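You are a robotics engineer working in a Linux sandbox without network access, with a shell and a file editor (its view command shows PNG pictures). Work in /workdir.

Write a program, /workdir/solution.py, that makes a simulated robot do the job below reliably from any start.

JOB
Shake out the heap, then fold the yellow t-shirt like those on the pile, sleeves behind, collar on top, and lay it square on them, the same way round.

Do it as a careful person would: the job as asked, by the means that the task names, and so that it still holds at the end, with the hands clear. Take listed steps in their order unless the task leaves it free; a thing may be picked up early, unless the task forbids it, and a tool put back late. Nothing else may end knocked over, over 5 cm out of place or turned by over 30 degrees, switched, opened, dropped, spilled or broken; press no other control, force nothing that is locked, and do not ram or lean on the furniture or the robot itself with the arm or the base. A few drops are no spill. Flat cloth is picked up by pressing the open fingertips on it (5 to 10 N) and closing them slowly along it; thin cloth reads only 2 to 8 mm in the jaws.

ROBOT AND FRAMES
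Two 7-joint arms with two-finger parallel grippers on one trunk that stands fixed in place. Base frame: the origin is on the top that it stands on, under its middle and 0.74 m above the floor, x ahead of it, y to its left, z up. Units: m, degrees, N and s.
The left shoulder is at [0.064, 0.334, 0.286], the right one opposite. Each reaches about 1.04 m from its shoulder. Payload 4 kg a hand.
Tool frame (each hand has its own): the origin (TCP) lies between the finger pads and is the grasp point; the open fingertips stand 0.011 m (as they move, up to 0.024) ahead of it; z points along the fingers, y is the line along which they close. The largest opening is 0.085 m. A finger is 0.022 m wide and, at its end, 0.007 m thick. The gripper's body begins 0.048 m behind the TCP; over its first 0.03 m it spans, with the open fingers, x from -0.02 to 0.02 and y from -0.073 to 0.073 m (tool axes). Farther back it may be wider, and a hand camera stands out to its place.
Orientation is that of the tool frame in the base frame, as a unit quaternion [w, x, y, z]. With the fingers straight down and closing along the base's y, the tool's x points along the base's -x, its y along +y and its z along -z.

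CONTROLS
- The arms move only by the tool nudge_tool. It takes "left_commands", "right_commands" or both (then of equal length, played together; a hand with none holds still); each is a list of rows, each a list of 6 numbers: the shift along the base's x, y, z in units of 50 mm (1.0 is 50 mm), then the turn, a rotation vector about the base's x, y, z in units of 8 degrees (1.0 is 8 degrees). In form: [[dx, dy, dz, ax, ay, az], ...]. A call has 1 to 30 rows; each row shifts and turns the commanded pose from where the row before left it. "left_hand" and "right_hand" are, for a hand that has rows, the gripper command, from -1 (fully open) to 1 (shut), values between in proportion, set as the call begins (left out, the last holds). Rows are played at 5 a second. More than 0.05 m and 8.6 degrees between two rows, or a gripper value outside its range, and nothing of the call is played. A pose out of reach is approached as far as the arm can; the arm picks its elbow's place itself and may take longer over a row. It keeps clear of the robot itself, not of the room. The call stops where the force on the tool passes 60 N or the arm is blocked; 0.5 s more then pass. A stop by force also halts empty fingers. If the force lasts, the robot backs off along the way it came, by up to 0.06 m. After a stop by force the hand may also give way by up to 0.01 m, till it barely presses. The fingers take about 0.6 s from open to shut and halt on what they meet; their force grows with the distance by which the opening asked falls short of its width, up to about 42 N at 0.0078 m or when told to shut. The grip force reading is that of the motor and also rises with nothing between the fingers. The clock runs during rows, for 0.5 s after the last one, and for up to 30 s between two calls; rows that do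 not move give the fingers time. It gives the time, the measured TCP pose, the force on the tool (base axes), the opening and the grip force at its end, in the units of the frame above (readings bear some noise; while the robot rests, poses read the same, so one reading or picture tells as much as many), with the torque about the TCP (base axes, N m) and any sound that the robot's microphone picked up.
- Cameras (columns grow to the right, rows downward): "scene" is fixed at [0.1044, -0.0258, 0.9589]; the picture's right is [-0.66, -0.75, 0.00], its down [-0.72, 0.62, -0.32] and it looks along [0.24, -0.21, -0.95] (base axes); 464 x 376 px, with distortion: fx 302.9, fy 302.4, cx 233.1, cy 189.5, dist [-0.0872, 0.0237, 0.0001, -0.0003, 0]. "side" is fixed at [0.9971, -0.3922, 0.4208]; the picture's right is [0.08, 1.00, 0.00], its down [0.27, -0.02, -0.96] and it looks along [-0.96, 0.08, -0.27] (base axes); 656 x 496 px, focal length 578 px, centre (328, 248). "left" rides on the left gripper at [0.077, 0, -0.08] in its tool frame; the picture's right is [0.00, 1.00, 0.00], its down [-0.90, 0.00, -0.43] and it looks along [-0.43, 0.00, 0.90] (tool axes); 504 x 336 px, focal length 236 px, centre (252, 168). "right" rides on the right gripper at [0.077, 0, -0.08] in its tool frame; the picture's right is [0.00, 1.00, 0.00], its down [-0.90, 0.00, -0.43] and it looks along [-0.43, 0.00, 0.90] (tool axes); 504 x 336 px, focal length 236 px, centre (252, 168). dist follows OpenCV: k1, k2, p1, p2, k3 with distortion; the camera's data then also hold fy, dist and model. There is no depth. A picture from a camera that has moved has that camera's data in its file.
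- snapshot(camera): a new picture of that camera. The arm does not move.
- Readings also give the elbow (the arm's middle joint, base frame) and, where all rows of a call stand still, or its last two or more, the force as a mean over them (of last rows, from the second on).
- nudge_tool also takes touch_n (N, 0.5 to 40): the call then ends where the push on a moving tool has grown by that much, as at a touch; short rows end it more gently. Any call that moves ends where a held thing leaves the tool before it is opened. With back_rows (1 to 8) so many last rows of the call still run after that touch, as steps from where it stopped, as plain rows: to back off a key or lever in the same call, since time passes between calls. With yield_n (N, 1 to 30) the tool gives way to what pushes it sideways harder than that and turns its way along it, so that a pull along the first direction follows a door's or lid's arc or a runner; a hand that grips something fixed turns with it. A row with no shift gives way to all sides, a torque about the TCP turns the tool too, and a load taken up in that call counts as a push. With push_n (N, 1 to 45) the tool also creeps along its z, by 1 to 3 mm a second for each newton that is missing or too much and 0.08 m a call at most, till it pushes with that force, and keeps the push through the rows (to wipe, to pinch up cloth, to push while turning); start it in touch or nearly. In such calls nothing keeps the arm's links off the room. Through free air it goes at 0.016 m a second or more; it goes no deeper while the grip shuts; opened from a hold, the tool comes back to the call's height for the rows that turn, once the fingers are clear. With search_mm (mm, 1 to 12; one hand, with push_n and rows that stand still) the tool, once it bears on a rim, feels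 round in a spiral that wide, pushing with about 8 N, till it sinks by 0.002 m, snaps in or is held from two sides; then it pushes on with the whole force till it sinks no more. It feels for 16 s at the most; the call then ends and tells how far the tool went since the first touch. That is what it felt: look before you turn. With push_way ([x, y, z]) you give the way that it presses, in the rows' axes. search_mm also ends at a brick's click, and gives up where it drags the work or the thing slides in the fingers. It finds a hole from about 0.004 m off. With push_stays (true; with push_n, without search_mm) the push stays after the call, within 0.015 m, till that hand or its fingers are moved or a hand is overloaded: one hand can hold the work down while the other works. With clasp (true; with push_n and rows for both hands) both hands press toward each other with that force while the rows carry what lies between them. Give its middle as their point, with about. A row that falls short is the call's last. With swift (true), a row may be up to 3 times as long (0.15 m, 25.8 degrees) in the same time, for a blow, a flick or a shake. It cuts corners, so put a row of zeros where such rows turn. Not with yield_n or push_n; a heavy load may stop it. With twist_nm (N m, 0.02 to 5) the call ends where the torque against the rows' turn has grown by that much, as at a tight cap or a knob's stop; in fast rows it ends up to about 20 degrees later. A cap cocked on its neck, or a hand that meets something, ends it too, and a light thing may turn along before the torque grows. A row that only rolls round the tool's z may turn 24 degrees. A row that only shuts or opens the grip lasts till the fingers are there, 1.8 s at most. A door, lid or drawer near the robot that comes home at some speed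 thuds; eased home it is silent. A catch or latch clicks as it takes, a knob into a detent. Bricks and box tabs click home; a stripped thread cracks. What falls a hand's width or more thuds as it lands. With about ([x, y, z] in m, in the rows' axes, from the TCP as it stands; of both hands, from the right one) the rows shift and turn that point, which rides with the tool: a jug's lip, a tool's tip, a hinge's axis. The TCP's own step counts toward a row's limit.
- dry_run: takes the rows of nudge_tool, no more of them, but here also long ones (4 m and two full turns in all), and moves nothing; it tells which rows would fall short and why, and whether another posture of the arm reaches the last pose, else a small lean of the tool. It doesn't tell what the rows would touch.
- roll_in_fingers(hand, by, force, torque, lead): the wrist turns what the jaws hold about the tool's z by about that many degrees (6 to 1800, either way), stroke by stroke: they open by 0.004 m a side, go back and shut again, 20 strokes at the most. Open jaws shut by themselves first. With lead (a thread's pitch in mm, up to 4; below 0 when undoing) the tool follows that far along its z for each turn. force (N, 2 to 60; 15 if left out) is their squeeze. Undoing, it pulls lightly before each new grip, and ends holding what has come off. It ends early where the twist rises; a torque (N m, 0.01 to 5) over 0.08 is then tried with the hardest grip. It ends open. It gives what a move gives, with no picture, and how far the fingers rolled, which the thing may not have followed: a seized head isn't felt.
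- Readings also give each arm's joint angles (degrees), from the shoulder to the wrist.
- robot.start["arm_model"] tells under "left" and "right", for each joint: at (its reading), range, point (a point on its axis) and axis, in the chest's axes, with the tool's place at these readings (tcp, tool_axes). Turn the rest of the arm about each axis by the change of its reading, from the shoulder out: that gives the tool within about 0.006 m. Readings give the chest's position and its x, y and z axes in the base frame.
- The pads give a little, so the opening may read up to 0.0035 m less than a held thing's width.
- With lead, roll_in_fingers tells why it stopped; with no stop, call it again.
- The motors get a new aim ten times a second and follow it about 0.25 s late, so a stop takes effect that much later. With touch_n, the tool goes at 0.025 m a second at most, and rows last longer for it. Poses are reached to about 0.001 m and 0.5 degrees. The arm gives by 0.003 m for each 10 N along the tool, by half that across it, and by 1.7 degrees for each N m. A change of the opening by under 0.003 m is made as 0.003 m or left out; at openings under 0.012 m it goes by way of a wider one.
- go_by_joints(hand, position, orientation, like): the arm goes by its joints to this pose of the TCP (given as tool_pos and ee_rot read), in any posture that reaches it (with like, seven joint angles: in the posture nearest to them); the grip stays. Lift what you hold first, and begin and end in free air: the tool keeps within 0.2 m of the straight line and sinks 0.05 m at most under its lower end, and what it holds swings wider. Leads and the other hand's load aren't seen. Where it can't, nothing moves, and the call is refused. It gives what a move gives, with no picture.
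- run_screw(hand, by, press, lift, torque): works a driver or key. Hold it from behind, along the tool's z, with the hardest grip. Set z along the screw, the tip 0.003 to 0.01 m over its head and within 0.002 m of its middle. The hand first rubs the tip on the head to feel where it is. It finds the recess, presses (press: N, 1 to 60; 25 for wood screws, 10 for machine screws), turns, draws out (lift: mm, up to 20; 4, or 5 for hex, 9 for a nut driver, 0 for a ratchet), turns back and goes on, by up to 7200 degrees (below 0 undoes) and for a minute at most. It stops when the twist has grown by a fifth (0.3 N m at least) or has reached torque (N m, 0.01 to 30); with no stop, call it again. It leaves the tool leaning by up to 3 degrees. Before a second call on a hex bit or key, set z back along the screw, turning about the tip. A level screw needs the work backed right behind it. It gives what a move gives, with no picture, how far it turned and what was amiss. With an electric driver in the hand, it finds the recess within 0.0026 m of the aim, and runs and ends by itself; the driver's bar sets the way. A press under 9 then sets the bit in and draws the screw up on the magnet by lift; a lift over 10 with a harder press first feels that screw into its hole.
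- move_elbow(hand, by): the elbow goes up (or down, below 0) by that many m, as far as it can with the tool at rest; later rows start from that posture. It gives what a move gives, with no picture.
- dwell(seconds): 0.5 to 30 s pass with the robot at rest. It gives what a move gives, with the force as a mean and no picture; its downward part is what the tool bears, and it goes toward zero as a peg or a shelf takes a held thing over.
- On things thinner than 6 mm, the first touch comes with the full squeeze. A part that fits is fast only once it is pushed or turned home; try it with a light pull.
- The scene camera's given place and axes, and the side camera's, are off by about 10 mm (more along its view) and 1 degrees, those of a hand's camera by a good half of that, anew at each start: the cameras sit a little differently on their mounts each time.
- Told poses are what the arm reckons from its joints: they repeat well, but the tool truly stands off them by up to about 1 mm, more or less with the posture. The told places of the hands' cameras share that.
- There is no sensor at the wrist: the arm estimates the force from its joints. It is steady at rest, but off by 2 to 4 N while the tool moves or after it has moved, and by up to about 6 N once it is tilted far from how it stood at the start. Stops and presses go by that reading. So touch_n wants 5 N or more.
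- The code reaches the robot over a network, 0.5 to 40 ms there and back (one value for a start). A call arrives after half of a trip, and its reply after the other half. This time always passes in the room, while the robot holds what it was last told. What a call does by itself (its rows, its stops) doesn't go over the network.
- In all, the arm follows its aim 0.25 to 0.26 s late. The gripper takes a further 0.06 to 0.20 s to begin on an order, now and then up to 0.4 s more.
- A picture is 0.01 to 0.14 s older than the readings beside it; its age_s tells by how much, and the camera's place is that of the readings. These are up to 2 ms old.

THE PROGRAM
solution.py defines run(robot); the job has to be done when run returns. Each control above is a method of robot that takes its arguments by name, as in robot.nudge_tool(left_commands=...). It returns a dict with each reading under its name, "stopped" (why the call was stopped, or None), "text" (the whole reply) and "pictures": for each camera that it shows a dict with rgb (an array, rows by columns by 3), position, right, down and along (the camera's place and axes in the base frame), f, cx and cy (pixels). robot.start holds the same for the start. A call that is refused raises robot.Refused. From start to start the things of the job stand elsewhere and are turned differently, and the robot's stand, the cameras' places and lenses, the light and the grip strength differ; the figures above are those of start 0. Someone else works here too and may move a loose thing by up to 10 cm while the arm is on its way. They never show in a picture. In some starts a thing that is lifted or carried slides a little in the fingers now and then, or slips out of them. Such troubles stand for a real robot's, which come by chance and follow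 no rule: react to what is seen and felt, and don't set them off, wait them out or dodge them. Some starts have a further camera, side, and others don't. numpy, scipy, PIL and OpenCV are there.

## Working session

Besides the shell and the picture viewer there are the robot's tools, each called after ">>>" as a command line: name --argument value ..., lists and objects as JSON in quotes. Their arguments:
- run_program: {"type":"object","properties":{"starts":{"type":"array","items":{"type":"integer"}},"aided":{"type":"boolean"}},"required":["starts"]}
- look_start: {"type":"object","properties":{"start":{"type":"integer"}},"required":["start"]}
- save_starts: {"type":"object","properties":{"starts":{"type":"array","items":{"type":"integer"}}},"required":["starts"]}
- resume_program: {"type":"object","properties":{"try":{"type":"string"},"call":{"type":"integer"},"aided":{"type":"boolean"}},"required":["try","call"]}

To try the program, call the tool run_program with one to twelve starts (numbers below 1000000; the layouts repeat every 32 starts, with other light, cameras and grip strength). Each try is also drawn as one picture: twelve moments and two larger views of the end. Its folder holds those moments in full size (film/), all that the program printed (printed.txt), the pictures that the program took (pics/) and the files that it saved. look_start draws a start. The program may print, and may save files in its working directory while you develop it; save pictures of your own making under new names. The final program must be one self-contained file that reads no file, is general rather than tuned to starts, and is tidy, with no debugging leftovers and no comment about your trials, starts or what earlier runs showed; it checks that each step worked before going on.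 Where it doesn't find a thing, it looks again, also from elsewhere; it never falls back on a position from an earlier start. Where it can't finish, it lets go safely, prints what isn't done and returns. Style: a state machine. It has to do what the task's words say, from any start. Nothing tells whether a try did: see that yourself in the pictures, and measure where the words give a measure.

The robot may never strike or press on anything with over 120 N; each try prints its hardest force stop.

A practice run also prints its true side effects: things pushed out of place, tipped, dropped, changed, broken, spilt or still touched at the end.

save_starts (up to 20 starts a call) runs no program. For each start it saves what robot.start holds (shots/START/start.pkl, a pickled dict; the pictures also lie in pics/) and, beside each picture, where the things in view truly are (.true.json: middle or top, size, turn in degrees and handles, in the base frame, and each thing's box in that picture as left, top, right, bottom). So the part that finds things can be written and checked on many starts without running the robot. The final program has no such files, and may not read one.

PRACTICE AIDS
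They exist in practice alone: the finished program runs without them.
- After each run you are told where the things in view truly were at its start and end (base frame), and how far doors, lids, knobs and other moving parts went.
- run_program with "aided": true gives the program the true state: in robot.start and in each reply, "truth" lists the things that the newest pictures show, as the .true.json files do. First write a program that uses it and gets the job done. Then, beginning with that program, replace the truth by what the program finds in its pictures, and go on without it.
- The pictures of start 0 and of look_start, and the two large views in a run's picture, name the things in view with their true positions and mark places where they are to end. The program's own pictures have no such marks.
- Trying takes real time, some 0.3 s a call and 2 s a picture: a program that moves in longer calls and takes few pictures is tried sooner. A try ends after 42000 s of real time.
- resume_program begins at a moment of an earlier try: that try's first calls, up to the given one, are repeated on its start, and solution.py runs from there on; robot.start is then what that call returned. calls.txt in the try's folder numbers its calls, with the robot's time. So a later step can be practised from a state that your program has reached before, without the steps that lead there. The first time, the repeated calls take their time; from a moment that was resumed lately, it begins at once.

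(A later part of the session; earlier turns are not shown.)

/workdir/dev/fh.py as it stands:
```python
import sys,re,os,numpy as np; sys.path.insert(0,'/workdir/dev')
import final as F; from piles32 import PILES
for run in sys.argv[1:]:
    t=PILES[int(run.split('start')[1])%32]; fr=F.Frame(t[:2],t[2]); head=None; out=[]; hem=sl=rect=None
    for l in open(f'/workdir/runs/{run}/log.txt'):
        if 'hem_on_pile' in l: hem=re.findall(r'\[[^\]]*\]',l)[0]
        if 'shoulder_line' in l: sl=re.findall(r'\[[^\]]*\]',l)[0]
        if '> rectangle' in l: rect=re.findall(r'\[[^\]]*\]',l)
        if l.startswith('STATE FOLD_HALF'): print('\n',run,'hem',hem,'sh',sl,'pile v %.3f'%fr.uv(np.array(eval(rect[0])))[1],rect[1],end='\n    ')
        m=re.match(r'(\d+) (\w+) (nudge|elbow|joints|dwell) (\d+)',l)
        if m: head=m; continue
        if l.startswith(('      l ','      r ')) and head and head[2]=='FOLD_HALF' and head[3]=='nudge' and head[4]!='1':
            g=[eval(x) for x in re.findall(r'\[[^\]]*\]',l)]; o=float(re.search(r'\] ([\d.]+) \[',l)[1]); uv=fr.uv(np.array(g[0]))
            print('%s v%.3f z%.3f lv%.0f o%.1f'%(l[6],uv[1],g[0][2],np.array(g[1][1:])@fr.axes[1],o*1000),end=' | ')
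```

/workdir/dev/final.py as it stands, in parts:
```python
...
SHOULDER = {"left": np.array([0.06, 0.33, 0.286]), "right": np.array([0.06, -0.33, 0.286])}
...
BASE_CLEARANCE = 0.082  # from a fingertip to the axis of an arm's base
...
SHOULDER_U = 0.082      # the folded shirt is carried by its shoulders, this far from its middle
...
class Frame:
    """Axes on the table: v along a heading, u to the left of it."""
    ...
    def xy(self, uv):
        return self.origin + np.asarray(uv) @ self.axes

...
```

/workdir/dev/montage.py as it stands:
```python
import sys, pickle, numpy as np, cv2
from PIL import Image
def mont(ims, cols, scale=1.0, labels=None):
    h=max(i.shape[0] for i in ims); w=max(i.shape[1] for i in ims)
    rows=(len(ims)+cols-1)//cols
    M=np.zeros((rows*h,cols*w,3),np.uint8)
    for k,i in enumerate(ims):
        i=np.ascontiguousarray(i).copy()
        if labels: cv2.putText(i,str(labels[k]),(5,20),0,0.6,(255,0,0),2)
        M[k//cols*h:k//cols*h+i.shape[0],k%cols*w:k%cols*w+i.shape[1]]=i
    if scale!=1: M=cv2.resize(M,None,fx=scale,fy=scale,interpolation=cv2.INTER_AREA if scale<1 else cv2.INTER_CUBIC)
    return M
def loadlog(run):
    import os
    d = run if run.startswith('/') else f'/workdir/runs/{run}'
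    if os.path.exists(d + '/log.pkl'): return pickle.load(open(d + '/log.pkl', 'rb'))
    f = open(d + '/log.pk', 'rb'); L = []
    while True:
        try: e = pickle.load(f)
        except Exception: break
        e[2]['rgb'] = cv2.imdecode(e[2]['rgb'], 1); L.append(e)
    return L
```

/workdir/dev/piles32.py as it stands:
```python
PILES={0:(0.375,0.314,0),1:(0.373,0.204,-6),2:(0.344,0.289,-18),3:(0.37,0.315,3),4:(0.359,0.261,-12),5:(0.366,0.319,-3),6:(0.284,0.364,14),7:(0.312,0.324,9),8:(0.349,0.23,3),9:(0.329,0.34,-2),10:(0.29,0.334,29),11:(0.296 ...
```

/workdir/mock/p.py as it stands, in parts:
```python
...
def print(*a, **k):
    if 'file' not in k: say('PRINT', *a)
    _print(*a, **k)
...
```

```bash
cd /workdir; for r in 123 127; do echo == $r; grep -n -A26 "STATE FOLD_HALF" runs/025_start$r/log.txt | cut -c1-170 | sed 's/, / /g' | head -34; done; python3 dev/fh.py 2>&1 | tail -40
```

```text
== 123
418:STATE FOLD_HALF t 238.0 face_up False span 0.306 grabs 2
419-139 FOLD_HALF elbow 0  t 241.5 real 3911 stop None
420-      l [0.456 0.419 0.267] [86 -1 -18] 0.004 [2.0 1.1 -0.9] [138 -21 160 88 -9 80 -60] e [0.18 0.42 0.68]
421-      r [0.444 0.256 0.286] [86 -2 24] 0.0032 [-1.8 1.1 3.5] [38 45 -27 48 3 71 30] e [0.29 -0.15 0.59]
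422-140 FOLD_HALF nudge 12  t 245.3 real 3980 stop None
423-      l [0.233 0.434 0.064] [68 -4 -3] 0.004 [1.3 0.3 1.7] [123 -18 155 143 17 27 -50] e [0.14 0.43 0.69]
424-      r [0.203 0.272 0.068] [110 -3 16] 0.0032 [-0.5 2.8 3.0] [59 47 -23 85 16 37 25] e [0.22 -0.07 0.58]
425-141 FOLD_HALF nudge 1 left_hand=0.2 right_hand=0.2 t 246.5 real 4000 stop None
426-      l [0.233 0.434 0.064] [68 -4 -3] 0.034 [0.1 0.3 0.7] [123 -18 155 143 17 27 -50] e [0.14 0.43 0.69]
427-      r [0.203 0.271 0.067] [110 -3 16] 0.0343 [-0.9 2.6 3.4] [59 47 -23 85 16 37 24] e [0.22 -0.07 0.58]
428-142 FOLD_HALF nudge 7  t 247.7 real 4019 stop None
429-      l [0.172 0.44 0.061] [68 -16 -2] 0.034 [1.5 0.6 -1.7] [124 -22 155 144 28 35 -62] e [0.16 0.45 0.68]
430-      r [0.167 0.276 0.065] [110 -3 16] 0.0343 [-0.7 0.6 3.4] [64 46 -22 86 16 35 21] e [0.2 -0.06 0.58]
431-   > _misses SHORT 0.237 at 2 of 7
432-143 FOLD_HALF nudge 13  t 248.5 real 4031 stop None
433-      l [0.172 0.439 0.083] [68 -13 -2] 0.034 [1.1 0.2 -2.0] [116 -15 150 144 22 38 -53] e [0.12 0.42 0.69]
434-      r [0.166 0.276 0.064] [110 -3 16] 0.0343 [-0.7 0.6 3.4] [63 46 -22 86 16 35 21] e [0.2 -0.06 0.58]
435-   > _misses SHORT 0.220 at 2 of 7
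436-PRINT FOLD_HALF: a hand did not get where it was sent.
437-STATE RECOVER t 248.5 face_up False span 0.306 grabs 2
438-144 RECOVER dwell 0  t 250.1 real 4051 stop None
439-      l [0.172 0.439 0.083] [68 -13 -2] 0.034 [1.0 0.3 -2.0] [116 -15 150 144 22 38 -53] e [0.12 0.42 0.69]
440-      r [0.166 0.276 0.065] [110 -3 16] 0.0343 [-0.9 0.7 3.4] [63 46 -22 86 16 35 21] e [0.2 -0.06 0.58]
441-145 RECOVER nudge 2  t 253.1 real 4088 stop None
442-      l [0.172 0.477 0.18] [68 -13 -2] 0.034 [1.0 1.2 -1.1] [63 -33 76 131 32 76 -75] e [-0.03 0.53 0.64]
443-      r [0.171 0.236 0.18] [110 -3 16] 0.0343 [-1.2 0.6 2.6] [58 34 -27 87 12 48 24] e [0.19 -0.14 0.64]
444-146 RECOVER nudge 1 left_hand=1 right_hand=1 t 254.2 real 4089 stop None
== 127
448:STATE FOLD_HALF t 244.4 face_up False span 0.306 grabs 3
449-150 FOLD_HALF elbow 0  t 246.4 real 4117 stop None
450-      l [0.455 0.317 0.278] [73 -5 -17] 0.0035 [1.1 -1.4 1.6] [140 -20 145 90 -5 80 -66] e [0.18 0.41 0.68]
451-      r [0.405 0.161 0.273] [73 3 24] 0.0041 [2.0 -0.7 0.9] [36 27 -18 80 -6 53 25] e [0.22 -0.22 0.66]
452-151 FOLD_HALF nudge 12  t 249.4 real 4162 stop None
453-      l [0.245 0.382 0.067] [55 -8 -1] 0.0035 [1.3 -2.1 -0.6] [136 -19 151 142 20 30 -58] e [0.17 0.41 0.69]
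454-      r [0.201 0.224 0.066] [96 1 16] 0.0041 [2.8 -0.5 2.0] [65 40 -13 97 11 28 12] e [0.18 -0.09 0.61]
455-152 FOLD_HALF nudge 1 left_hand=0.2 right_hand=0.2 t 250.7 real 4182 stop None
456-      l [0.245 0.382 0.067] [55 -8 -1] 0.0343 [0.0 -2.1 0.8] [136 -19 151 142 20 30 -58] e [0.17 0.41 0.69]
457-      r [0.2 0.225 0.066] [96 1 16] 0.034 [1.8 -0.6 0.7] [65 40 -14 97 11 29 13] e [0.18 -0.09 0.61]
458-153 FOLD_HALF nudge 7  t 254.4 real 4217 stop None
459-      l [0.187 0.401 0.108] [55 -12 1] 0.0343 [-0.7 0.6 1.1] [92 -22 98 144 31 50 -75] e [0.08 0.48 0.68]
460-      r [0.144 0.242 0.092] [96 1 16] 0.034 [2.7 0.0 1.6] [73 38 -12 95 11 32 7] e [0.14 -0.09 0.62]
461-   > _misses SHORT 0.213 at 3 of 7
462-154 FOLD_HALF nudge 12  t 257.4 real 4219 stop None
463-      l [0.335 0.355 0.242] [55 -5 -2] 0.0343 [-0.2 -0.6 -0.1] [93 -9 94 114 7 70 -57] e [0.08 0.39 0.7]
464-      r [0.29 0.197 0.241] [96 1 17] 0.034 [2.6 0.8 1.3] [51 28 -18 82 3 56 29] e [0.19 -0.18 0.66]
465-STATE INSPECT t 257.4 face_up False span 0.306 grabs 3
466-155 INSPECT nudge 6 left_hand=-1 right_hand=-1 t 259.8 real 4221 stop None
467-      l [0.299 0.282 0.335] [0 11 0] 0.0853 [0.9 1.4 0.0] [77 -27 33 113 23 82 -48] e [0.02 0.52 0.66]
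468-      r [0.38 -0.131 0.444] [0 5 0] 0.0853 [1.8 -0.8 1.1] [37 6 4 70 2 99 -33] e [0.1 -0.31 0.7]
469-156 INSPECT elbow 0  t 261.3 real 4222 stop None
470-      l [0.299 0.282 0.335] [0 11 0] 0.0853 [1.2 0.8 1.8] [55 -22 24 113 15 78 -34] e [-0.02 0.46 0.68]
471-      r [0.38 -0.131 0.444] [0 5 0] 0.0853 [2.3 -1.0 1.1] [37 6 3 70 2 99 -33] e [0.1 -0.31 0.7]
472-157 snap left  idx 43
473-PRINT INSPECT: its edges are off those of the pile.
474-STATE RECOVER t 261.3 face_up False span 0.306 grabs 3
--
1725:STATE FOLD_HALF t 900.9 face_up False span 0.306 grabs 2
1726-567 FOLD_HALF elbow 0  t 902.9 real 9901 stop None
1727-      l [0.474 0.305 0.266] [71 -5 -17] 0.0043 [2.0 0.0 -0.1] [144 -24 144 88 -3 79 -68] e [0.2 0.42 0.67]
1728-      r [0.42 0.15 0.287] [71 4 24] 0.0032 [2.2 -1.5 1.1] [36 26 -15 78 -7 56 25] e [0.21 -0.23 0.66]
1729-568 FOLD_HALF nudge 12  t 905.8 real 9937 stop None
1730-      l [0.26 0.379 0.064] [53 -5 -2] 0.0049 [1.0 -1.5 1.4] [138 -18 153 143 18 28 -54] e [0.17 0.4 0.69]
```

```bash
cd /workdir; cat dev/fh.py; cat dev/endv.py; ls runs | grep -v "^m\|^t" | tr '\n' ' '
```

```text
import sys,re,os,numpy as np; sys.path.insert(0,'/workdir/dev')
import final as F; from piles32 import PILES
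for run in sys.argv[1:]:
    t=PILES[int(run.split('start')[1])%32]; fr=F.Frame(t[:2],t[2]); head=None; out=[]; hem=sl=rect=None
    for l in open(f'/workdir/runs/{run}/log.txt'):
        if 'hem_on_pile' in l: hem=re.findall(r'\[[^\]]*\]',l)[0]
        if 'shoulder_line' in l: sl=re.findall(r'\[[^\]]*\]',l)[0]
        if '> rectangle' in l: rect=re.findall(r'\[[^\]]*\]',l)
        if l.startswith('STATE FOLD_HALF'): print('\n',run,'hem',hem,'sh',sl,'pile v %.3f'%fr.uv(np.array(eval(rect[0])))[1],rect[1],end='\n    ')
        m=re.match(r'(\d+) (\w+) (nudge|elbow|joints|dwell) (\d+)',l)
        if m: head=m; continue
        if l.startswith(('      l ','      r ')) and head and head[2]=='FOLD_HALF' and head[3]=='nudge' and head[4]!='1':
            g=[eval(x) for x in re.findall(r'\[[^\]]*\]',l)]; o=float(re.search(r'\] ([\d.]+) \[',l)[1]); uv=fr.uv(np.array(g[0]))
            print('%s v%.3f z%.3f lv%.0f o%.1f'%(l[6],uv[1],g[0][2],np.array(g[1][1:])@fr.axes[1],o*1000),end=' | ')
"""endv.py run ... : the last INSPECT picture in the true pile's frame, with its rectangle"""
import sys; sys.path.insert(0,'/workdir/dev')
from montage import *
import final as F
from piles32 import PILES
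ims=[];lab=[]; ppm=1500; H=0.165
for run in sys.argv[1:]:
    run,_,sel=run.partition(':'); L=loadlog(run)
    ins=[i for i,l in enumerate(L) if l[0]=='INSPECT' and l[1]=='left']; idx=ins if sel=='all' else [int(i) for i in sel.split(',')] if sel else ins[-1:]
    for i in idx:
        pic=L[i][2]; t=PILES[int(run.split('start')[1])%32]; fr=F.Frame(t[:2],t[2])
        z=0.05 if L[i][0].startswith('INSPECT') else 0.032
        u,v=np.meshgrid(np.arange(H,-H,-1/ppm),np.arange(H,-H,-1/ppm)); P=fr.xy(np.dstack([u,v])); c,r=F.project(pic,np.dstack([P,np.full(u.shape,z)]))
        im=cv2.remap(pic['rgb'],c.astype(np.float32),r.astype(np.float32),cv2.INTER_CUBIC)
        for m,col in((0,(255,0,0)),(0.025,(0,255,255)),(-0.025,(0,255,255))):
            a,b=0.1075+m,0.122+m; cv2.rectangle(im,(int((H-a)*ppm),int((H-b)*ppm)),(int((H+a)*ppm),int((H+b)*ppm)),col,1)
        ims.append(im); lab.append(f'{run} {i}')
        if z==0.05:
            uv=fr.uv(F.Shirt(pic,z).points); e=np.percentile(uv,[0.2,99.8],axis=0); rf,size=F.rectangle(F.Shirt(pic,z).points,fr.heading)
            print(run,'edges off (near,far,right,left)',np.round([e[0,1]+.122,e[1,1]-.122,e[0,0]+.1075,e[1,0]-.1075],3),'size',size.round(3),'turn %.1f'%(rf.heading-fr.heading))
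Image.fromarray(mont(ims,4,1,lab)).save('/workdir/view/a.png')
004_start0 005_start0 005_start1 005_start10 005_start12 005_start18 005_start2 005_start20 005_start22 005_start3 005_start4 005_start5 005_start9 006_start0 006_start2 006_start3 006_start9 007_start2 008_start2 009_start2 010_start0 010_start2 010_start3 010_start9 011_start9 012_start9 013_start9 014_start0 014_start1 014_start10 014_start19 014_start2 014_start3 015_start0 015_start1 015_start10 015_start12 015_start19 015_start2 015_start3 015_start9 016_start0 016_start1 016_start11 016_start19 016_start20 016_start4 017_start12 017_start13 017_start15 017_start18 017_start23 017_start5 017_start6 018_start12 019_start12 020_start12 021_start12 022_start12 023_start12 024_start39 024_start40 024_start42 024_start46 024_start48 024_start49 024_start53 024_start56 025_start102 025_start106 025_start112 025_start116 025_start117 025_start121 025_start122 025_start123 025_start124 025_start125 025_start126 025_start127 026_start0 
```

```bash
cd /workdir; python3 dev/endv.py $(ls runs | grep "^024_\|^025_" | grep -v 124) 2>&1 | cut -c1-140
```

```text
024_start39 edges off (near,far,right,left) [ 0.004  0.    -0.003  0.006] size [0.224 0.241] turn 0.3
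024_start40 edges off (near,far,right,left) [0.007 0.004 0.    0.001] size [0.216 0.24 ] turn -3.0
024_start42 edges off (near,far,right,left) [ 0.018  0.001 -0.002  0.005] size [0.221 0.225] turn -1.5
024_start46 edges off (near,far,right,left) [ 0.008 -0.014 -0.006  0.003] size [0.224 0.222] turn -0.4
024_start49 edges off (near,far,right,left) [ 0.01  -0.003 -0.007  0.01 ] size [0.229 0.233] turn -2.5
024_start53 edges off (near,far,right,left) [ 0.003 -0.007 -0.005  0.004] size [0.226 0.232] turn -1.0
024_start56 edges off (near,far,right,left) [ 0.005 -0.005  0.005  0.004] size [0.214 0.233] turn -1.7
025_start102 edges off (near,far,right,left) [0.025 0.003 0.005 0.   ] size [0.21 0.22] turn 1.3
025_start106 edges off (near,far,right,left) [ 0.002 -0.008 -0.     0.004] size [0.22  0.232] turn -3.8
025_start112 edges off (near,far,right,left) [0.022 0.004 0.    0.004] size [0.217 0.225] turn 1.3
025_start116 edges off (near,far,right,left) [ 0.    -0.004  0.003  0.002] size [0.215 0.241] turn -0.5
025_start117 edges off (near,far,right,left) [0.011 0.004 0.003 0.002] size [0.213 0.236] turn -2.8
025_start121 edges off (near,far,right,left) [ 0.003 -0.006  0.006  0.007] size [0.213 0.232] turn 2.6
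025_start122 edges off (near,far,right,left) [-0.001 -0.009 -0.004  0.   ] size [0.22  0.235] turn 0.9
025_start123 edges off (near,far,right,left) [ 0.011 -0.01   0.005  0.009] size [0.22  0.223] turn -0.6
025_start125 edges off (near,far,right,left) [-0.    -0.005  0.002  0.004] size [0.217 0.238] turn -0.6
025_start126 edges off (near,far,right,left) [ 0.008 -0.     0.002  0.007] size [0.218 0.235] turn 2.6
025_start127 edges off (near,far,right,left) [ 0.014 -0.004 -0.005  0.005] size [0.224 0.226] turn -0.9
```

View /workdir/view/a.png

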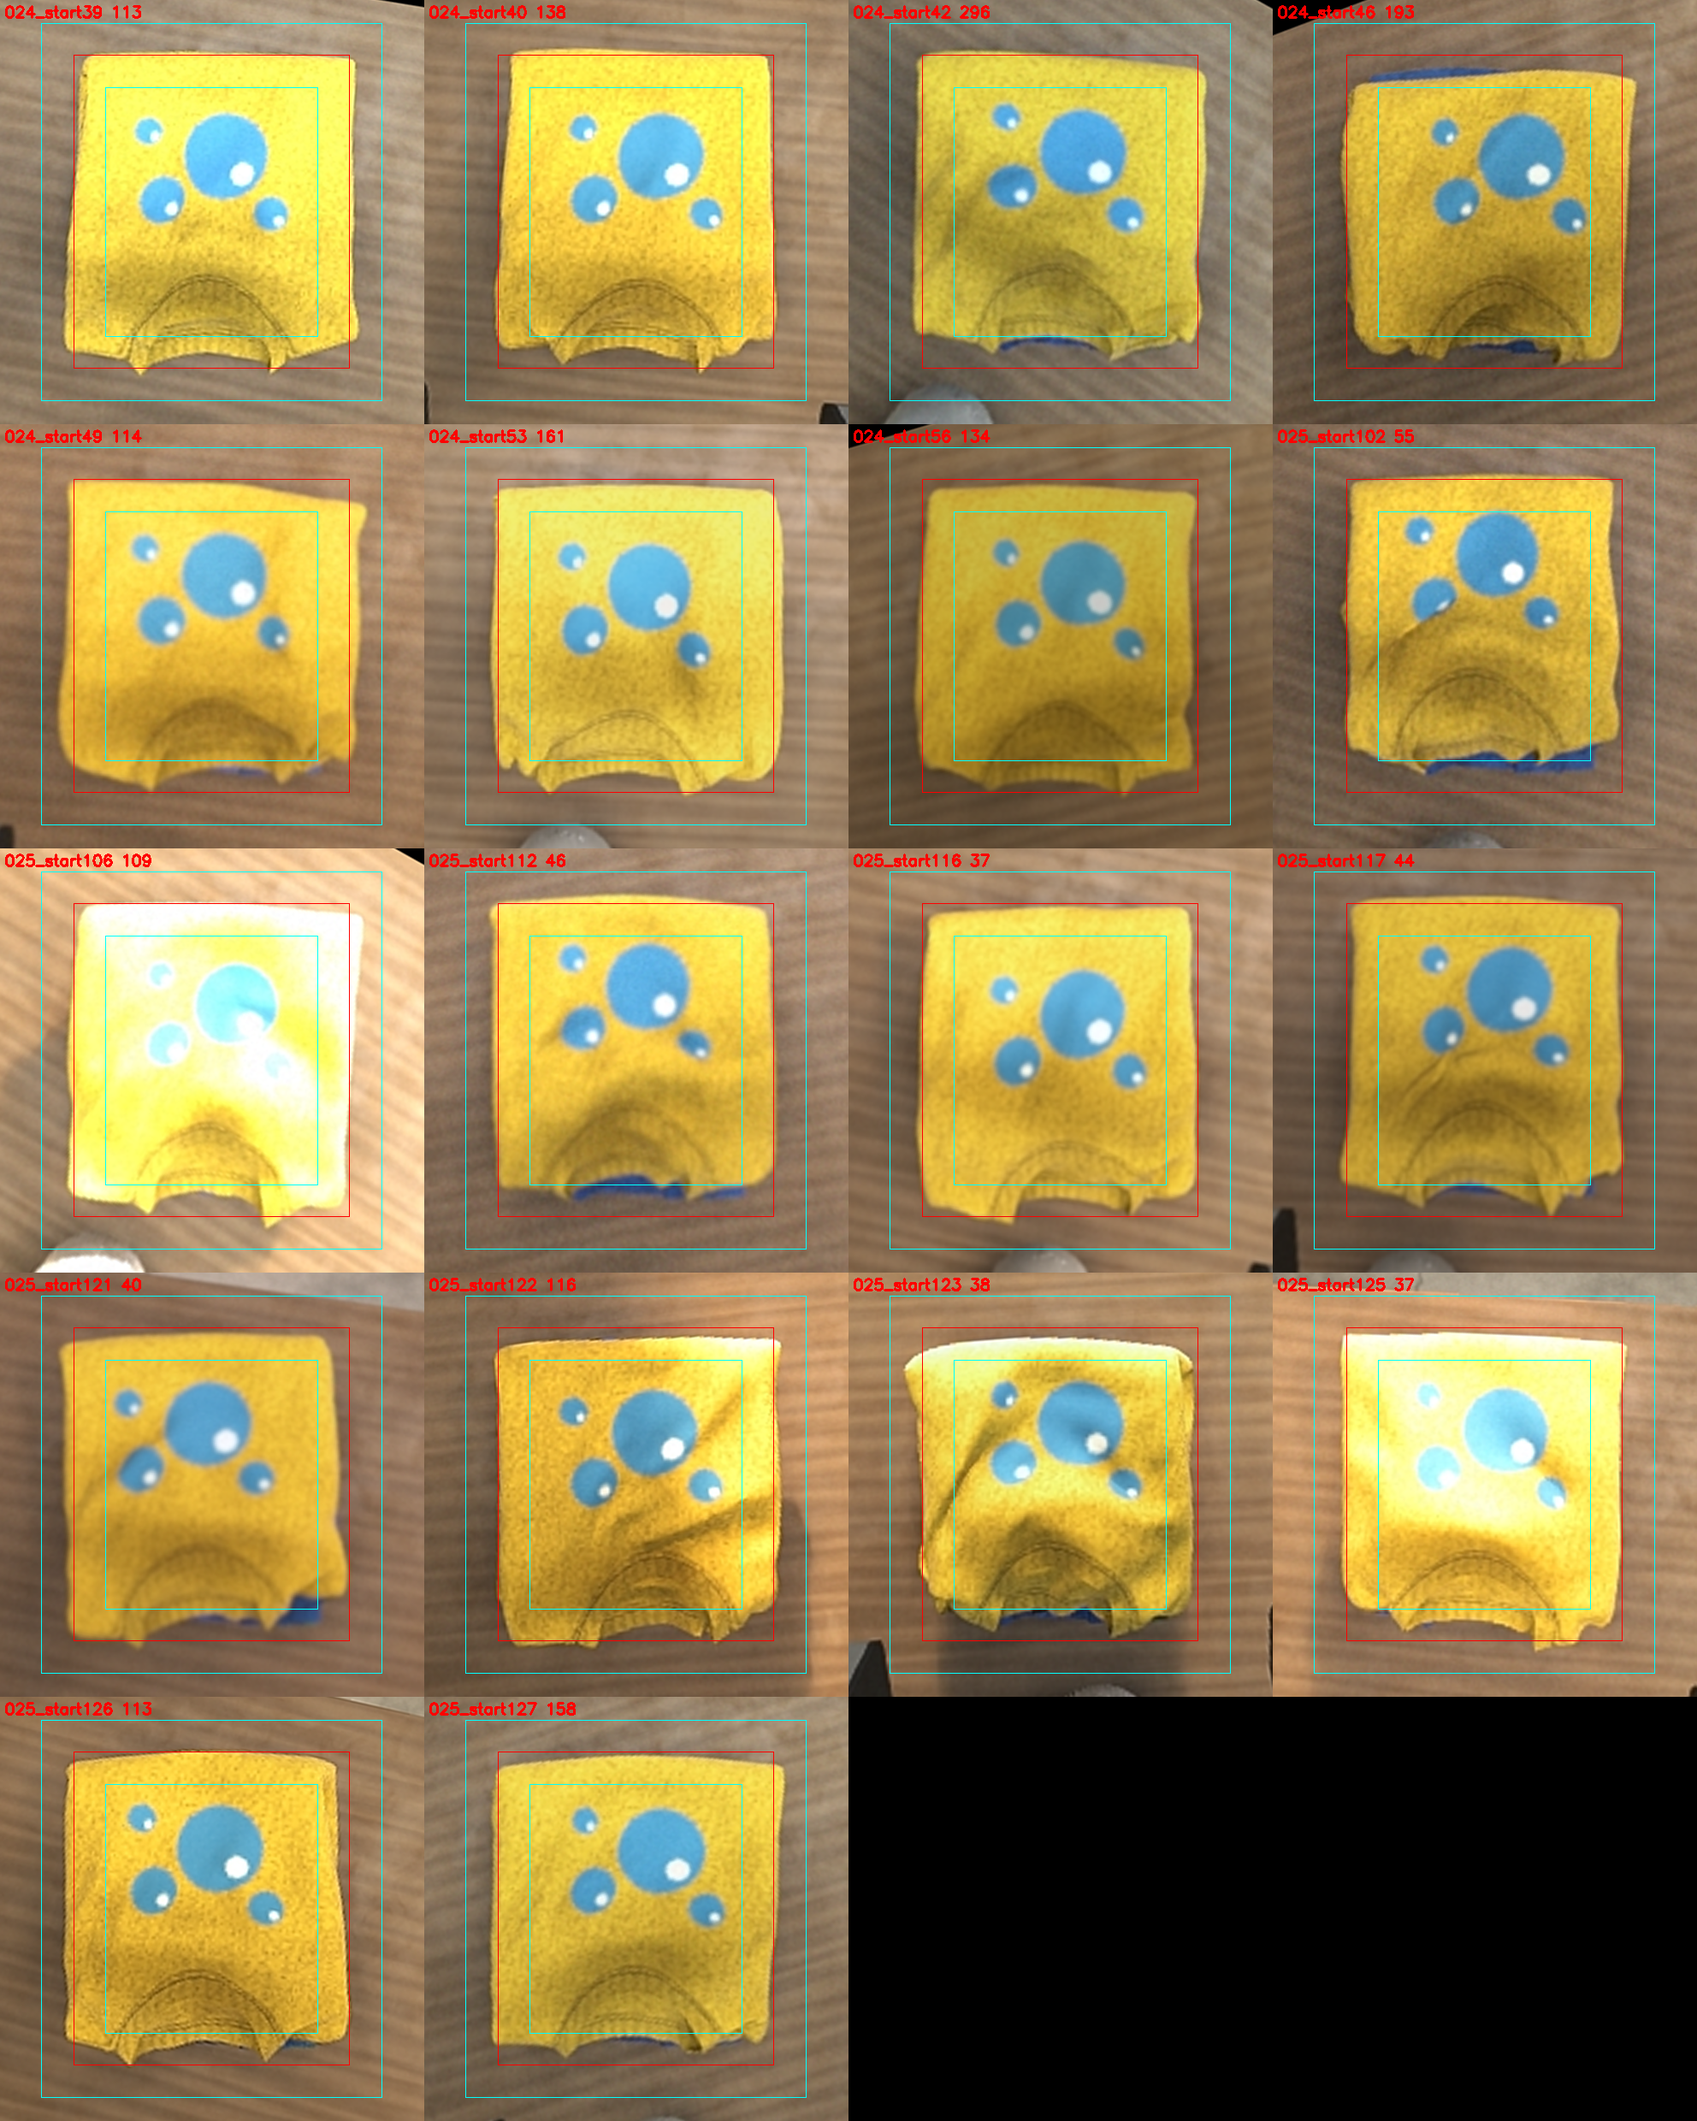

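```bash
cd /workdir; grep -h "PRINT" runs/02[45]_*/log.txt | grep -v "RECOVER: a hand" | sort | uniq -c | sort -rn; grep -n "snap\|PRINT\|STATE" runs/025_start122/log.txt | sed -n 38,75p | cut -c1-100; cat dev/ort.py | head -30
```

```text
     18 PRINT The shirt lies folded on the pile.
     18 PRINT LAY_OUT: the laid shirt shows no known outline.
     14 PRINT SURVEY: a move was stopped (stopped in row 3 (left hand): the arm was blocked (arm near the robot's body); the commanded pose is now the measured one).
      2 PRINT PICK_UP: the left hand holds no cloth.
      2 PRINT LAND: a move was stopped (stopped in row 3 (left hand): the arm was blocked (forearm on something outside); the commanded pose is now the measured one).
      2 PRINT INSPECT: its edges are off those of the pile.
      2 PRINT FOLD_HALF: a hand did not get where it was sent.
      1 PRINT TURN_OVER: a hand did not get where it was sent.
      1 PRINT TAKE_SHOULDERS: a hand did not get where it was sent.
      1 PRINT SURVEY: a move was stopped (stopped in row 2 (left hand): the arm was blocked (arm near the robot's body); the commanded pose is now the measured one).
      1 PRINT REGRASP: a hand did not get where it was sent.
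      1 PRINT Not done: the shirt is not neatly folded on the pile; the time is up (REGRASP).
      1 PRINT Not done: the shirt is not neatly folded on the pile; the time is up (RECOVER).
      1 PRINT LAND: a hand did not get where it was sent.
      1 PRINT INSPECT: a move was stopped (stopped in row 3 (left hand): the arm was blocked (arm near the robot's body); the commanded pose is now the measured one).
227:81 snap right  idx 28
238:PRINT LAY_OUT: the laid shirt shows no known outline.
239:STATE RECOVER t 116.1 face_up False span 0.4 grabs 3
252:STATE SURVEY t 124.2 face_up False span 0.4 grabs 3
256:88 snap right  idx 29
257:STATE PICK_UP t 127.1 face_up False span 0.4 grabs 3
264:91 snap left  idx 30
275:PRINT PICK_UP: the left hand holds no cloth.
276:STATE RECOVER t 141.9 face_up False span 0.4 grabs 3
289:STATE SURVEY t 148.3 face_up False span 0.4 grabs 3
296:101 snap right  idx 31
297:STATE PICK_UP t 154.7 face_up False span 0.4 grabs 3
304:104 snap left  idx 32
315:PRINT PICK_UP: the left hand holds no cloth.
316:STATE RECOVER t 169.5 face_up False span 0.4 grabs 3
326:STATE SURVEY t 174.3 face_up False span 0.4 grabs 3
333:113 snap right  idx 33
334:STATE PICK_UP t 180.7 face_up False span 0.4 grabs 3
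341:116 snap left  idx 34
358:STATE REGRASP t 205.7 face_up False span 0.4 grabs 0
362:123 snap right  idx 35
367:125 snap right  idx 36
372:127 snap right  idx 37
376:129 snap right  idx 38
393:STATE REGRASP t 221.3 face_up False span 0.4 grabs 1
397:135 snap left  idx 39
402:137 snap left  idx 40
407:139 snap left  idx 41
412:141 snap left  idx 42
416:143 snap left  idx 43
433:STATE REGRASP t 235.2 face_up False span 0.4 grabs 2
437:149 snap right  idx 44
442:151 snap right  idx 45
447:153 snap right  idx 46
452:155 snap right  idx 47
457:157 snap right  idx 48
461:159 snap right  idx 49
475:STATE LAY_OUT t 249.8 face_up False span 0.47022332985980914 grabs 3
import sys,pickle,numpy as np,cv2
sys.path.insert(0,'/workdir/dev')
from montage import *
# ort.py cols ppm x0 x1 y0 y1 run:idx,...
cols,ppm=int(sys.argv[1]),float(sys.argv[2]); x0,x1,y0,y1=map(float,sys.argv[3:7]); ims=[];lab=[]
for a in sys.argv[7:]:
    run,_,sel=a.partition(':'); L=loadlog(run)
    idx=[int(i) for i in sel.split(',')] if sel[0] in '-0123456789' else [i for i,l in enumerate(L) if l[1] in('left','right') and l[0] in sel.split(',')]
    for i in idx:
        pic=L[i][2]; y,x=np.meshgrid(np.arange(y1,y0,-1/ppm),np.arange(x1,x0,-1/ppm))
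        z=0.045 if L[i][0] in('end','pile') else 0.008
        d=np.stack([x,y,np.full_like(x,z)],-1)-pic['position']; w=np.maximum(d@pic['along'],1e-3)
        im=cv2.remap(pic['rgb'],(pic['cx']+pic['f']*(d@pic['right'])/w).astype(np.float32),(pic['cy']+pic['f']*(d@pic['down'])/w).astype(np.float32),cv2.INTER_CUBIC)
        px=lambda p:(int((y1-p[1])*ppm),int((x1-p[0])*ppm))
        for gx in np.arange(-0.2,0.8,0.05):
            for gy in np.arange(-0.7,0.7,0.05): cv2.circle(im,px((gx,gy)),2 if round(gx*20)%2==0 and round(gy*20)%2==0 else 1,(0,0,255),-1)
        for t in L[i][3] or []:
            if 'own_corners' in t:
                for p in t['own_corners']+[t['neck']]: cv2.circle(im,px(p),4,(255,0,0),1)
        ims.append(im); lab.append(f'{run[-3:]} {i} {L[i][0]}')
Image.fromarray(mont(ims,cols,1,lab)).save('/workdir/view/a.png')
```

```bash
cd /workdir; sed -n 257,275p runs/025_start122/log.txt | cut -c1-150;  python3 dev/ort.py 4 700 0.0 0.66 -0.5 0.25 025_start122:28,29,30,31,32,33,34; for r in runs/025_*; do echo $r $(grep "^STATE\|^PRINT" $r/log.txt | awk '{ if ($1=="PRINT") printf "!"; else printf " %s", substr($2,1,3) substr($2,6,2)}' | cut -c1-420); done
```

```text
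STATE PICK_UP t 127.1 face_up False span 0.4 grabs 3
89 PICK_UP nudge 7  t 130.7 real 2703 stop None
      l [0.305, 0.311, 0.336] [0, 11, 0] 0.0853 [0.3, -0.5, 1.4] [3, -18, -1, 112, 0, 75, -4] e [-0.07, 0.34, 0.69]
      r [0.52, -0.33, 0.3] [90, 0, 88] 0.0853 [-4.5, -1.9, -1.1] [-61, 67, -53, 78, -32, 88, 118] e [0.24, -0.67, 0.45]
90 PICK_UP nudge 6  t 133.2 real 2705 stop None
      l [0.234, -0.171, 0.261] [-90, 0, 0] 0.0853 [-0.9, 0.1, 0.9] [50, 37, -42, 67, 24, 84, 2] e [0.23, 0.14, 0.62]
      r [0.52, -0.33, 0.3] [90, 0, 88] 0.0853 [-3.2, -1.0, -2.9] [-61, 67, -53, 78, -32, 88, 118] e [0.24, -0.67, 0.45]
91 snap left  idx 30
92 PICK_UP nudge 6 left_hand=-0.18 t 135.9 real 2708 stop None
      l [0.216, -0.009, 0.099] [15, 0, 0] 0.0503 [-0.1, 1.6, 0.8] [88, 26, 31, 117, -19, 43, -61] e [0.07, 0.15, 0.66]
      r [0.52, -0.33, 0.3] [90, 0, 88] 0.0853 [-3.2, -1.0, -2.9] [-61, 67, -53, 78, -32, 88, 118] e [0.24, -0.67, 0.45]
93 PICK_UP nudge 11 touch_n=6 t 140.8 real 2733 stop stopped in row 11 (left hand): the force on the tool changed by as much as was asked; the command
      l [0.218, -0.008, -0.001] [15, 0, 0] 0.0503 [0.2, -0.4, 4.1] [79, 38, 20, 121, -30, 26, -51] e [0.12, 0.08, 0.62]
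      r [0.52, -0.33, 0.3] [90, 0, 88] 0.0853 [-3.1, -1.0, -2.8] [-61, 67, -53, 78, -32, 88, 118] e [0.24, -0.67, 0.45]
      # stopped in row 11 (left hand): the force on the tool changed by as much as was asked; the commanded pose now lies on the row's line, as far al
94 PICK_UP nudge 1 push_n=7 left_hand=1 t 141.9 real 2757 stop None
      l [0.217, -0.008, 0.002] [15, 0, 0] 0.0 [-0.8, -0.8, 7.8] [79, 37, 20, 121, -30, 26, -51] e [0.11, 0.08, 0.62]
      r [0.52, -0.33, 0.3] [90, 0, 88] 0.0853 [-3.1, -0.9, -2.8] [-61, 67, -53, 78, -32, 88, 118] e [0.24, -0.67, 0.45]
PRINT PICK_UP: the left hand holds no cloth.
runs/025_start102 CALRA SURY PICUP REGSP REGSP REGSP LAYUT! RECER REGSP REGSP REGSP LAYUT TAKTI LAYUT TAKHE DRA FOLLE FOLRI DRAIN TAKSH LAN LAN FOLHA INSCT!
runs/025_start106 CALRA SURY PICUP REGSP REGSP LAYUT TAKTI LAYUT TAKHE DRA FOLLE FOLRI DRAIN TAKSH LAN LAN! RECER REGSP REGSP REGSP LAYUT TAKTI LAYUT! RECER SURY PICUP REGSP REGSP REGSP REGSP REGSP LAYUT TAKTI LAYUT TAKHE TUROV TAKHE DRA FOLLE FOLRI DRAIN TAKSH LAN LAN LAN FOLHA INSCT!
runs/025_start112 CALRA SURY PICUP REGSP REGSP REGSP REGSP LAYUT TAKTI LAYUT TAKHE DRA FOLLE FOLRI DRAIN TAKSH LAN FOLHA INSCT!
runs/025_start116 CALRA SURY PICUP REGSP REGSP LAYUT TAKTI LAYUT TAKHE DRA FOLLE FOLRI DRAIN TAKSH TAKSH LAN LAN FOLHA INSCT!
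runs/025_start117 CALRA SURY PICUP REGSP REGSP REGSP LAYUT TAKTI LAYUT TAKHE DRA FOLLE FOLRI DRAIN TAKSH LAN LAN FOLHA INSCT!
runs/025_start121 CALRA SURY PICUP REGSP REGSP REGSP LAYUT TAKTI LAYUT TAKHE DRA FOLLE FOLRI DRAIN TAKSH LAN FOLHA INSCT!
runs/025_start122 CALRA SURY PICUP REGSP REGSP REGSP LAYUT TAKTI LAYUT! RECER SURY PICUP! RECER SURY PICUP! RECER SURY PICUP REGSP REGSP REGSP LAYUT TAKTI LAYUT TAKHE TUROV! RECER REGSP REGSP REGSP LAYUT! RECER SURY PICUP REGSP REGSP LAYUT TAKTI LAYUT TAKHE DRA TAKTI LAYUT TAKHE TUROV TAKHE DRA FOLLE FOLRI DRAIN TAKSH LAN LAN FOLHA INSCT!
runs/025_start123 CALRA SURY PICUP REGSP REGSP LAYUT TAKTI LAYUT TAKHE DRA FOLLE FOLRI DRAIN TAKSH LAN LAN LAN FOLHA! RECER SURY INSCT!
runs/025_start124 CALRA SURY PICUP REGSP REGSP LAYUT TAKTI LAYUT TAKHE DRA FOLLE FOLRI DRAIN TAKSH! RECER SURY PICUP REGSP! RECER! RECER! RECER! RECER! RECER! RECER! RECER! RECER! RECER! RECER! RECER! RECER! RECER! RECER! RECER! RECER! RECER! RECER! RECER! RECER! RECER! RECER! RECER! RECER! RECER! RECER! RECER! RECER! RECER! RECER! RECER! RECER! RECER! RECER! RECER! RECER! RECER! RECER! RECER! RECER! RECER! RECER! RECER! RECER! RECER
runs/025_start125 CALRA SURY PICUP REGSP REGSP LAYUT TAKTI LAYUT TAKHE DRA FOLLE FOLRI DRAIN TAKSH LAN LAN FOLHA INSCT!
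runs/025_start126 CALRA SURY PICUP REGSP REGSP REGSP REGSP LAYUT! RECER REGSP REGSP REGSP LAYUT TAKTI LAYUT TAKHE DRA FOLLE FOLRI DRAIN TAKSH LAN LAN FOLHA INSCT! RECER SURY PICUP REGSP REGSP REGSP REGSP LAYUT TAKTI LAYUT TAKHE TUROV TAKHE DRA FOLLE FOLRI DRAIN TAKSH LAN LAN FOLHA INSCT!
runs/025_start127 CALRA SURY PICUP REGSP REGSP REGSP LAYUT TAKTI LAYUT TAKHE DRA FOLLE FOLRI DRAIN TAKSH LAN LAN FOLHA INSCT! RECER SURY PICUP REGSP REGSP REGSP LAYUT! RECER REGSP REGSP REGSP REGSP REGSP LAYUT TAKTI LAYUT! RECER SURY PICUP REGSP REGSP REGSP LAYUT! RECER REGSP REGSP REGSP LAYUT! RECER SURY PICUP REGSP REGSP LAYUT TAKTI LAYUT TAKHE TUROV TAKHE DRA FOLLE FOLRI DRAIN TAKSH LAN LAN LAN FOLHA! RECER SURY INSCT!
```

View /workdir/view/a.png

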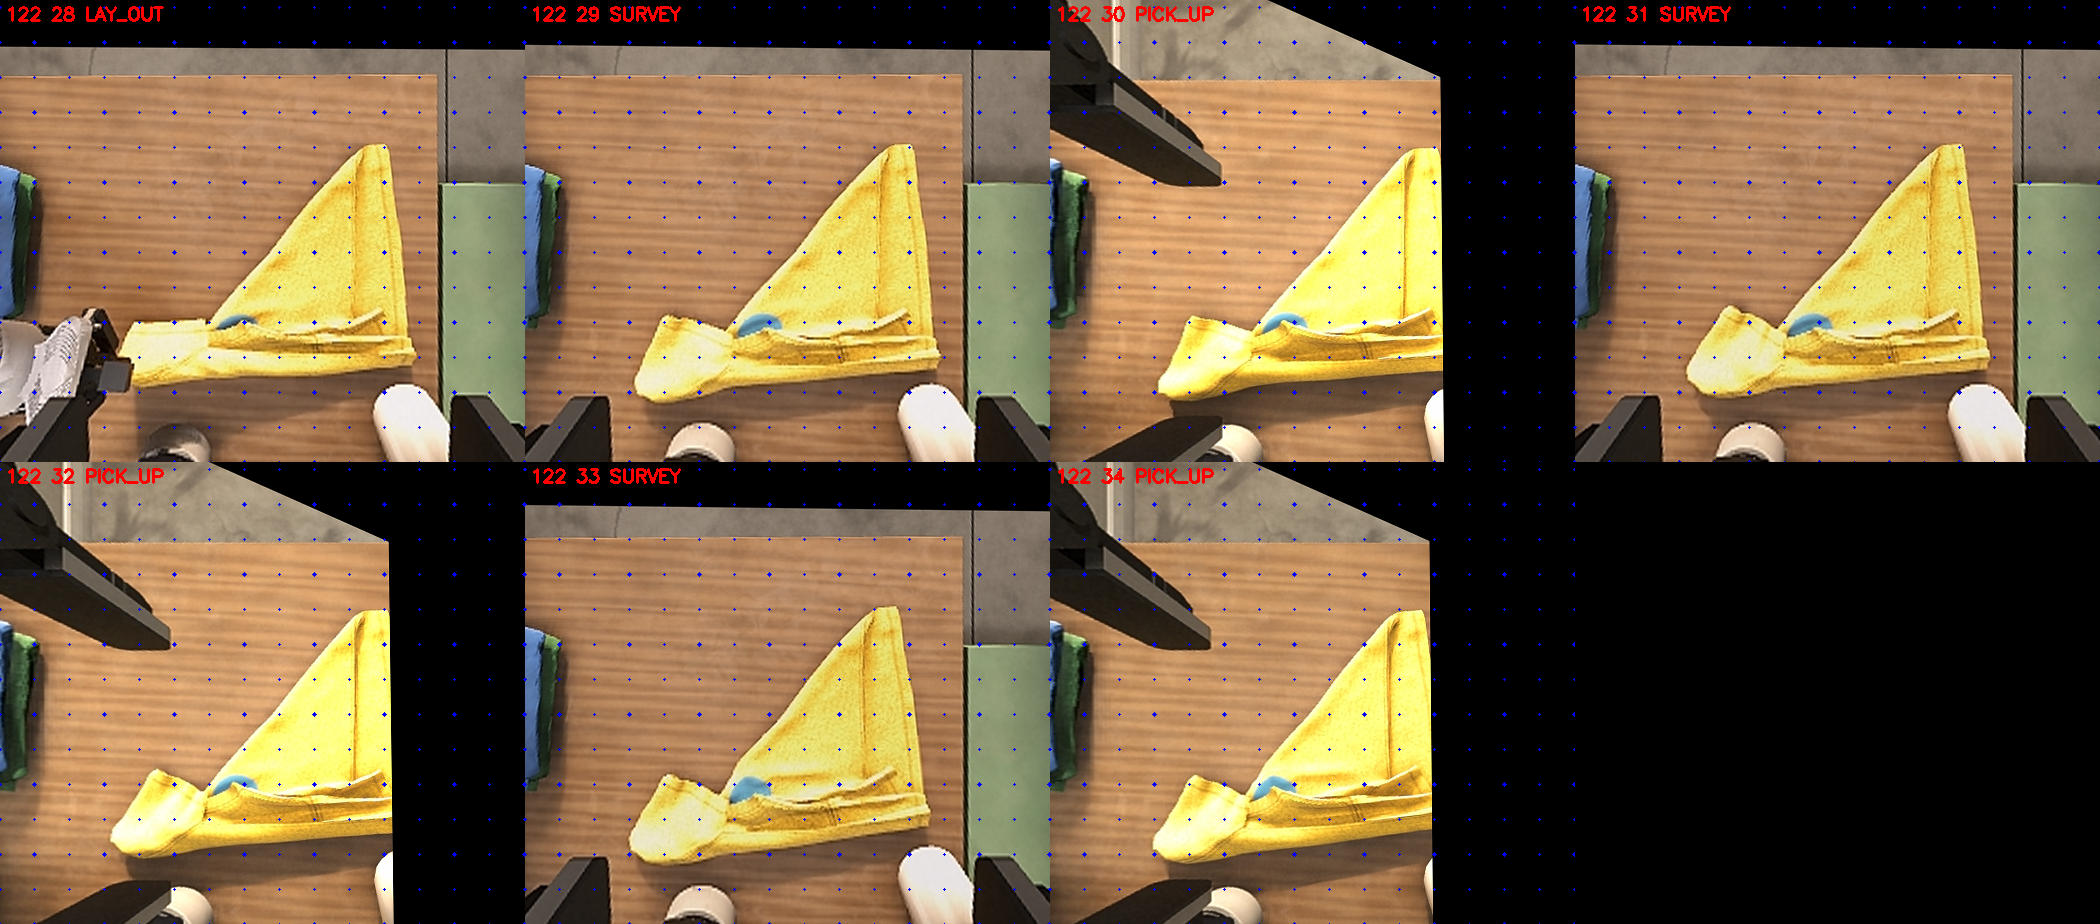

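```bash
cd /workdir; cat > /tmp/y.py <<'EOF'
import re,glob,numpy as np,collections
R=collections.defaultdict(list)
for f in glob.glob('/workdir/runs/02[45]_*/log.txt'):
    for l in open(f):
        if l.startswith(('      l ','      r ')):
            g=[np.array(eval(x)) for x in re.findall(r'\[[^\]]*\]',l)]; s=1 if l[6]=='l' else -1
            p,y,j=g[0],g[1][0],g[3]; tw=np.degrees(np.arctan2(p[1]-0.33*s,p[0]-0.06))
            w=lambda a:(a+180)%360-180
            R[l[6],j[5]<-45].append([w(y-tw+s*j[6]),w(y-tw+s*(j[6]+j[4])),w(y-tw+s*(j[6]+j[4]*np.cos(np.radians(j[5])))),w(y-tw+s*(j[6]-j[4]))])
for k,v in R.items(): v=np.array(v); print(k,len(v),v.min(0).round(),v.max(0).round())
EOF
python3 /tmp/y.py; python3 - <<'EOF'
import sys; sys.path.insert(0,'/workdir/dev')
from final import *
from piles32 import PILES
for i in range(32):
    x,y,a=PILES[i][:3]; fr=Frame((x,y),a); end=0.04-0.122
    room=np.linalg.norm(fr.xy((SHOULDER_U,end))-SHOULDER['left'][:2])-BASE_CLEARANCE
    roomr=np.linalg.norm(fr.xy((-SHOULDER_U,end-np.clip(room-0.022,0.02,0.06)))-SHOULDER['left'][:2])
    print(i,(x,y,a),'%.3f %.3f'%(room,roomr),end=' | ' if i%3<2 else '\n')
EOF
```

```text
('l', np.False_) 3751 [ -99.  -65. -104. -179.] [129.  66. 104. 180.]
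('r', np.False_) 5147 [-128.  -68. -108. -180.] [ 40.  56.  39. 180.]
('l', np.True_) 1396 [  92.  -46.   59. -147.] [168.  33. 162. -24.]
0 (0.375, 0.314, 0) 0.160 0.199 | 1 (0.373, 0.204, -6) 0.161 0.253 | 2 (0.344, 0.289, -18) 0.158 0.145
3 (0.37, 0.315, 3) 0.150 0.202 | 4 (0.359, 0.261, -12) 0.156 0.187 | 5 (0.366, 0.319, -3) 0.158 0.181
6 (0.284, 0.364, 14) 0.074 0.138 | 7 (0.312, 0.324, 9) 0.088 0.166 | 8 (0.349, 0.23, 3) 0.122 0.242
9 (0.329, 0.34, -2) 0.130 0.141 | 10 (0.29, 0.334, 29) 0.042 0.215 | 11 (0.296, 0.205, 7) 0.072 0.250
12 (0.391, 0.222, 7) 0.160 0.288 | 13 (0.325, 0.294, 1) 0.105 0.173 | 14 (0.332, 0.31, -20) 0.157 0.121
15 (0.302, 0.21, 3) 0.079 0.235 | 16 (0.298, 0.267, -14) 0.100 0.135 | 17 (0.309, 0.288, 4) 0.083 0.175
18 (0.378, 0.231, 9) 0.144 0.278 | 19 (0.307, 0.212, -10) 0.100 0.197 | 20 (0.276, 0.348, 10) 0.066 0.136
21 (0.28, 0.27, 1) 0.056 0.178 | 22 (0.395, 0.256, 6) 0.163 0.265 | 23 (0.275, 0.369, 7) 0.084 0.103
24 (0.319, 0.283, -16) 0.128 0.132 | 25 (0.382, 0.244, 8) 0.148 0.269 | 26 (0.324, 0.311, -8) 0.126 0.138
27 (0.29, 0.347, -5) 0.106 0.097 | 28 (0.302, 0.247, 29) 0.058 0.277 | 29 (0.391, 0.285, 3) 0.165 0.236
30 (0.353, 0.326, 13) 0.121 0.208 | 31 (0.291, 0.279, -19) 0.106 0.108 | 
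```

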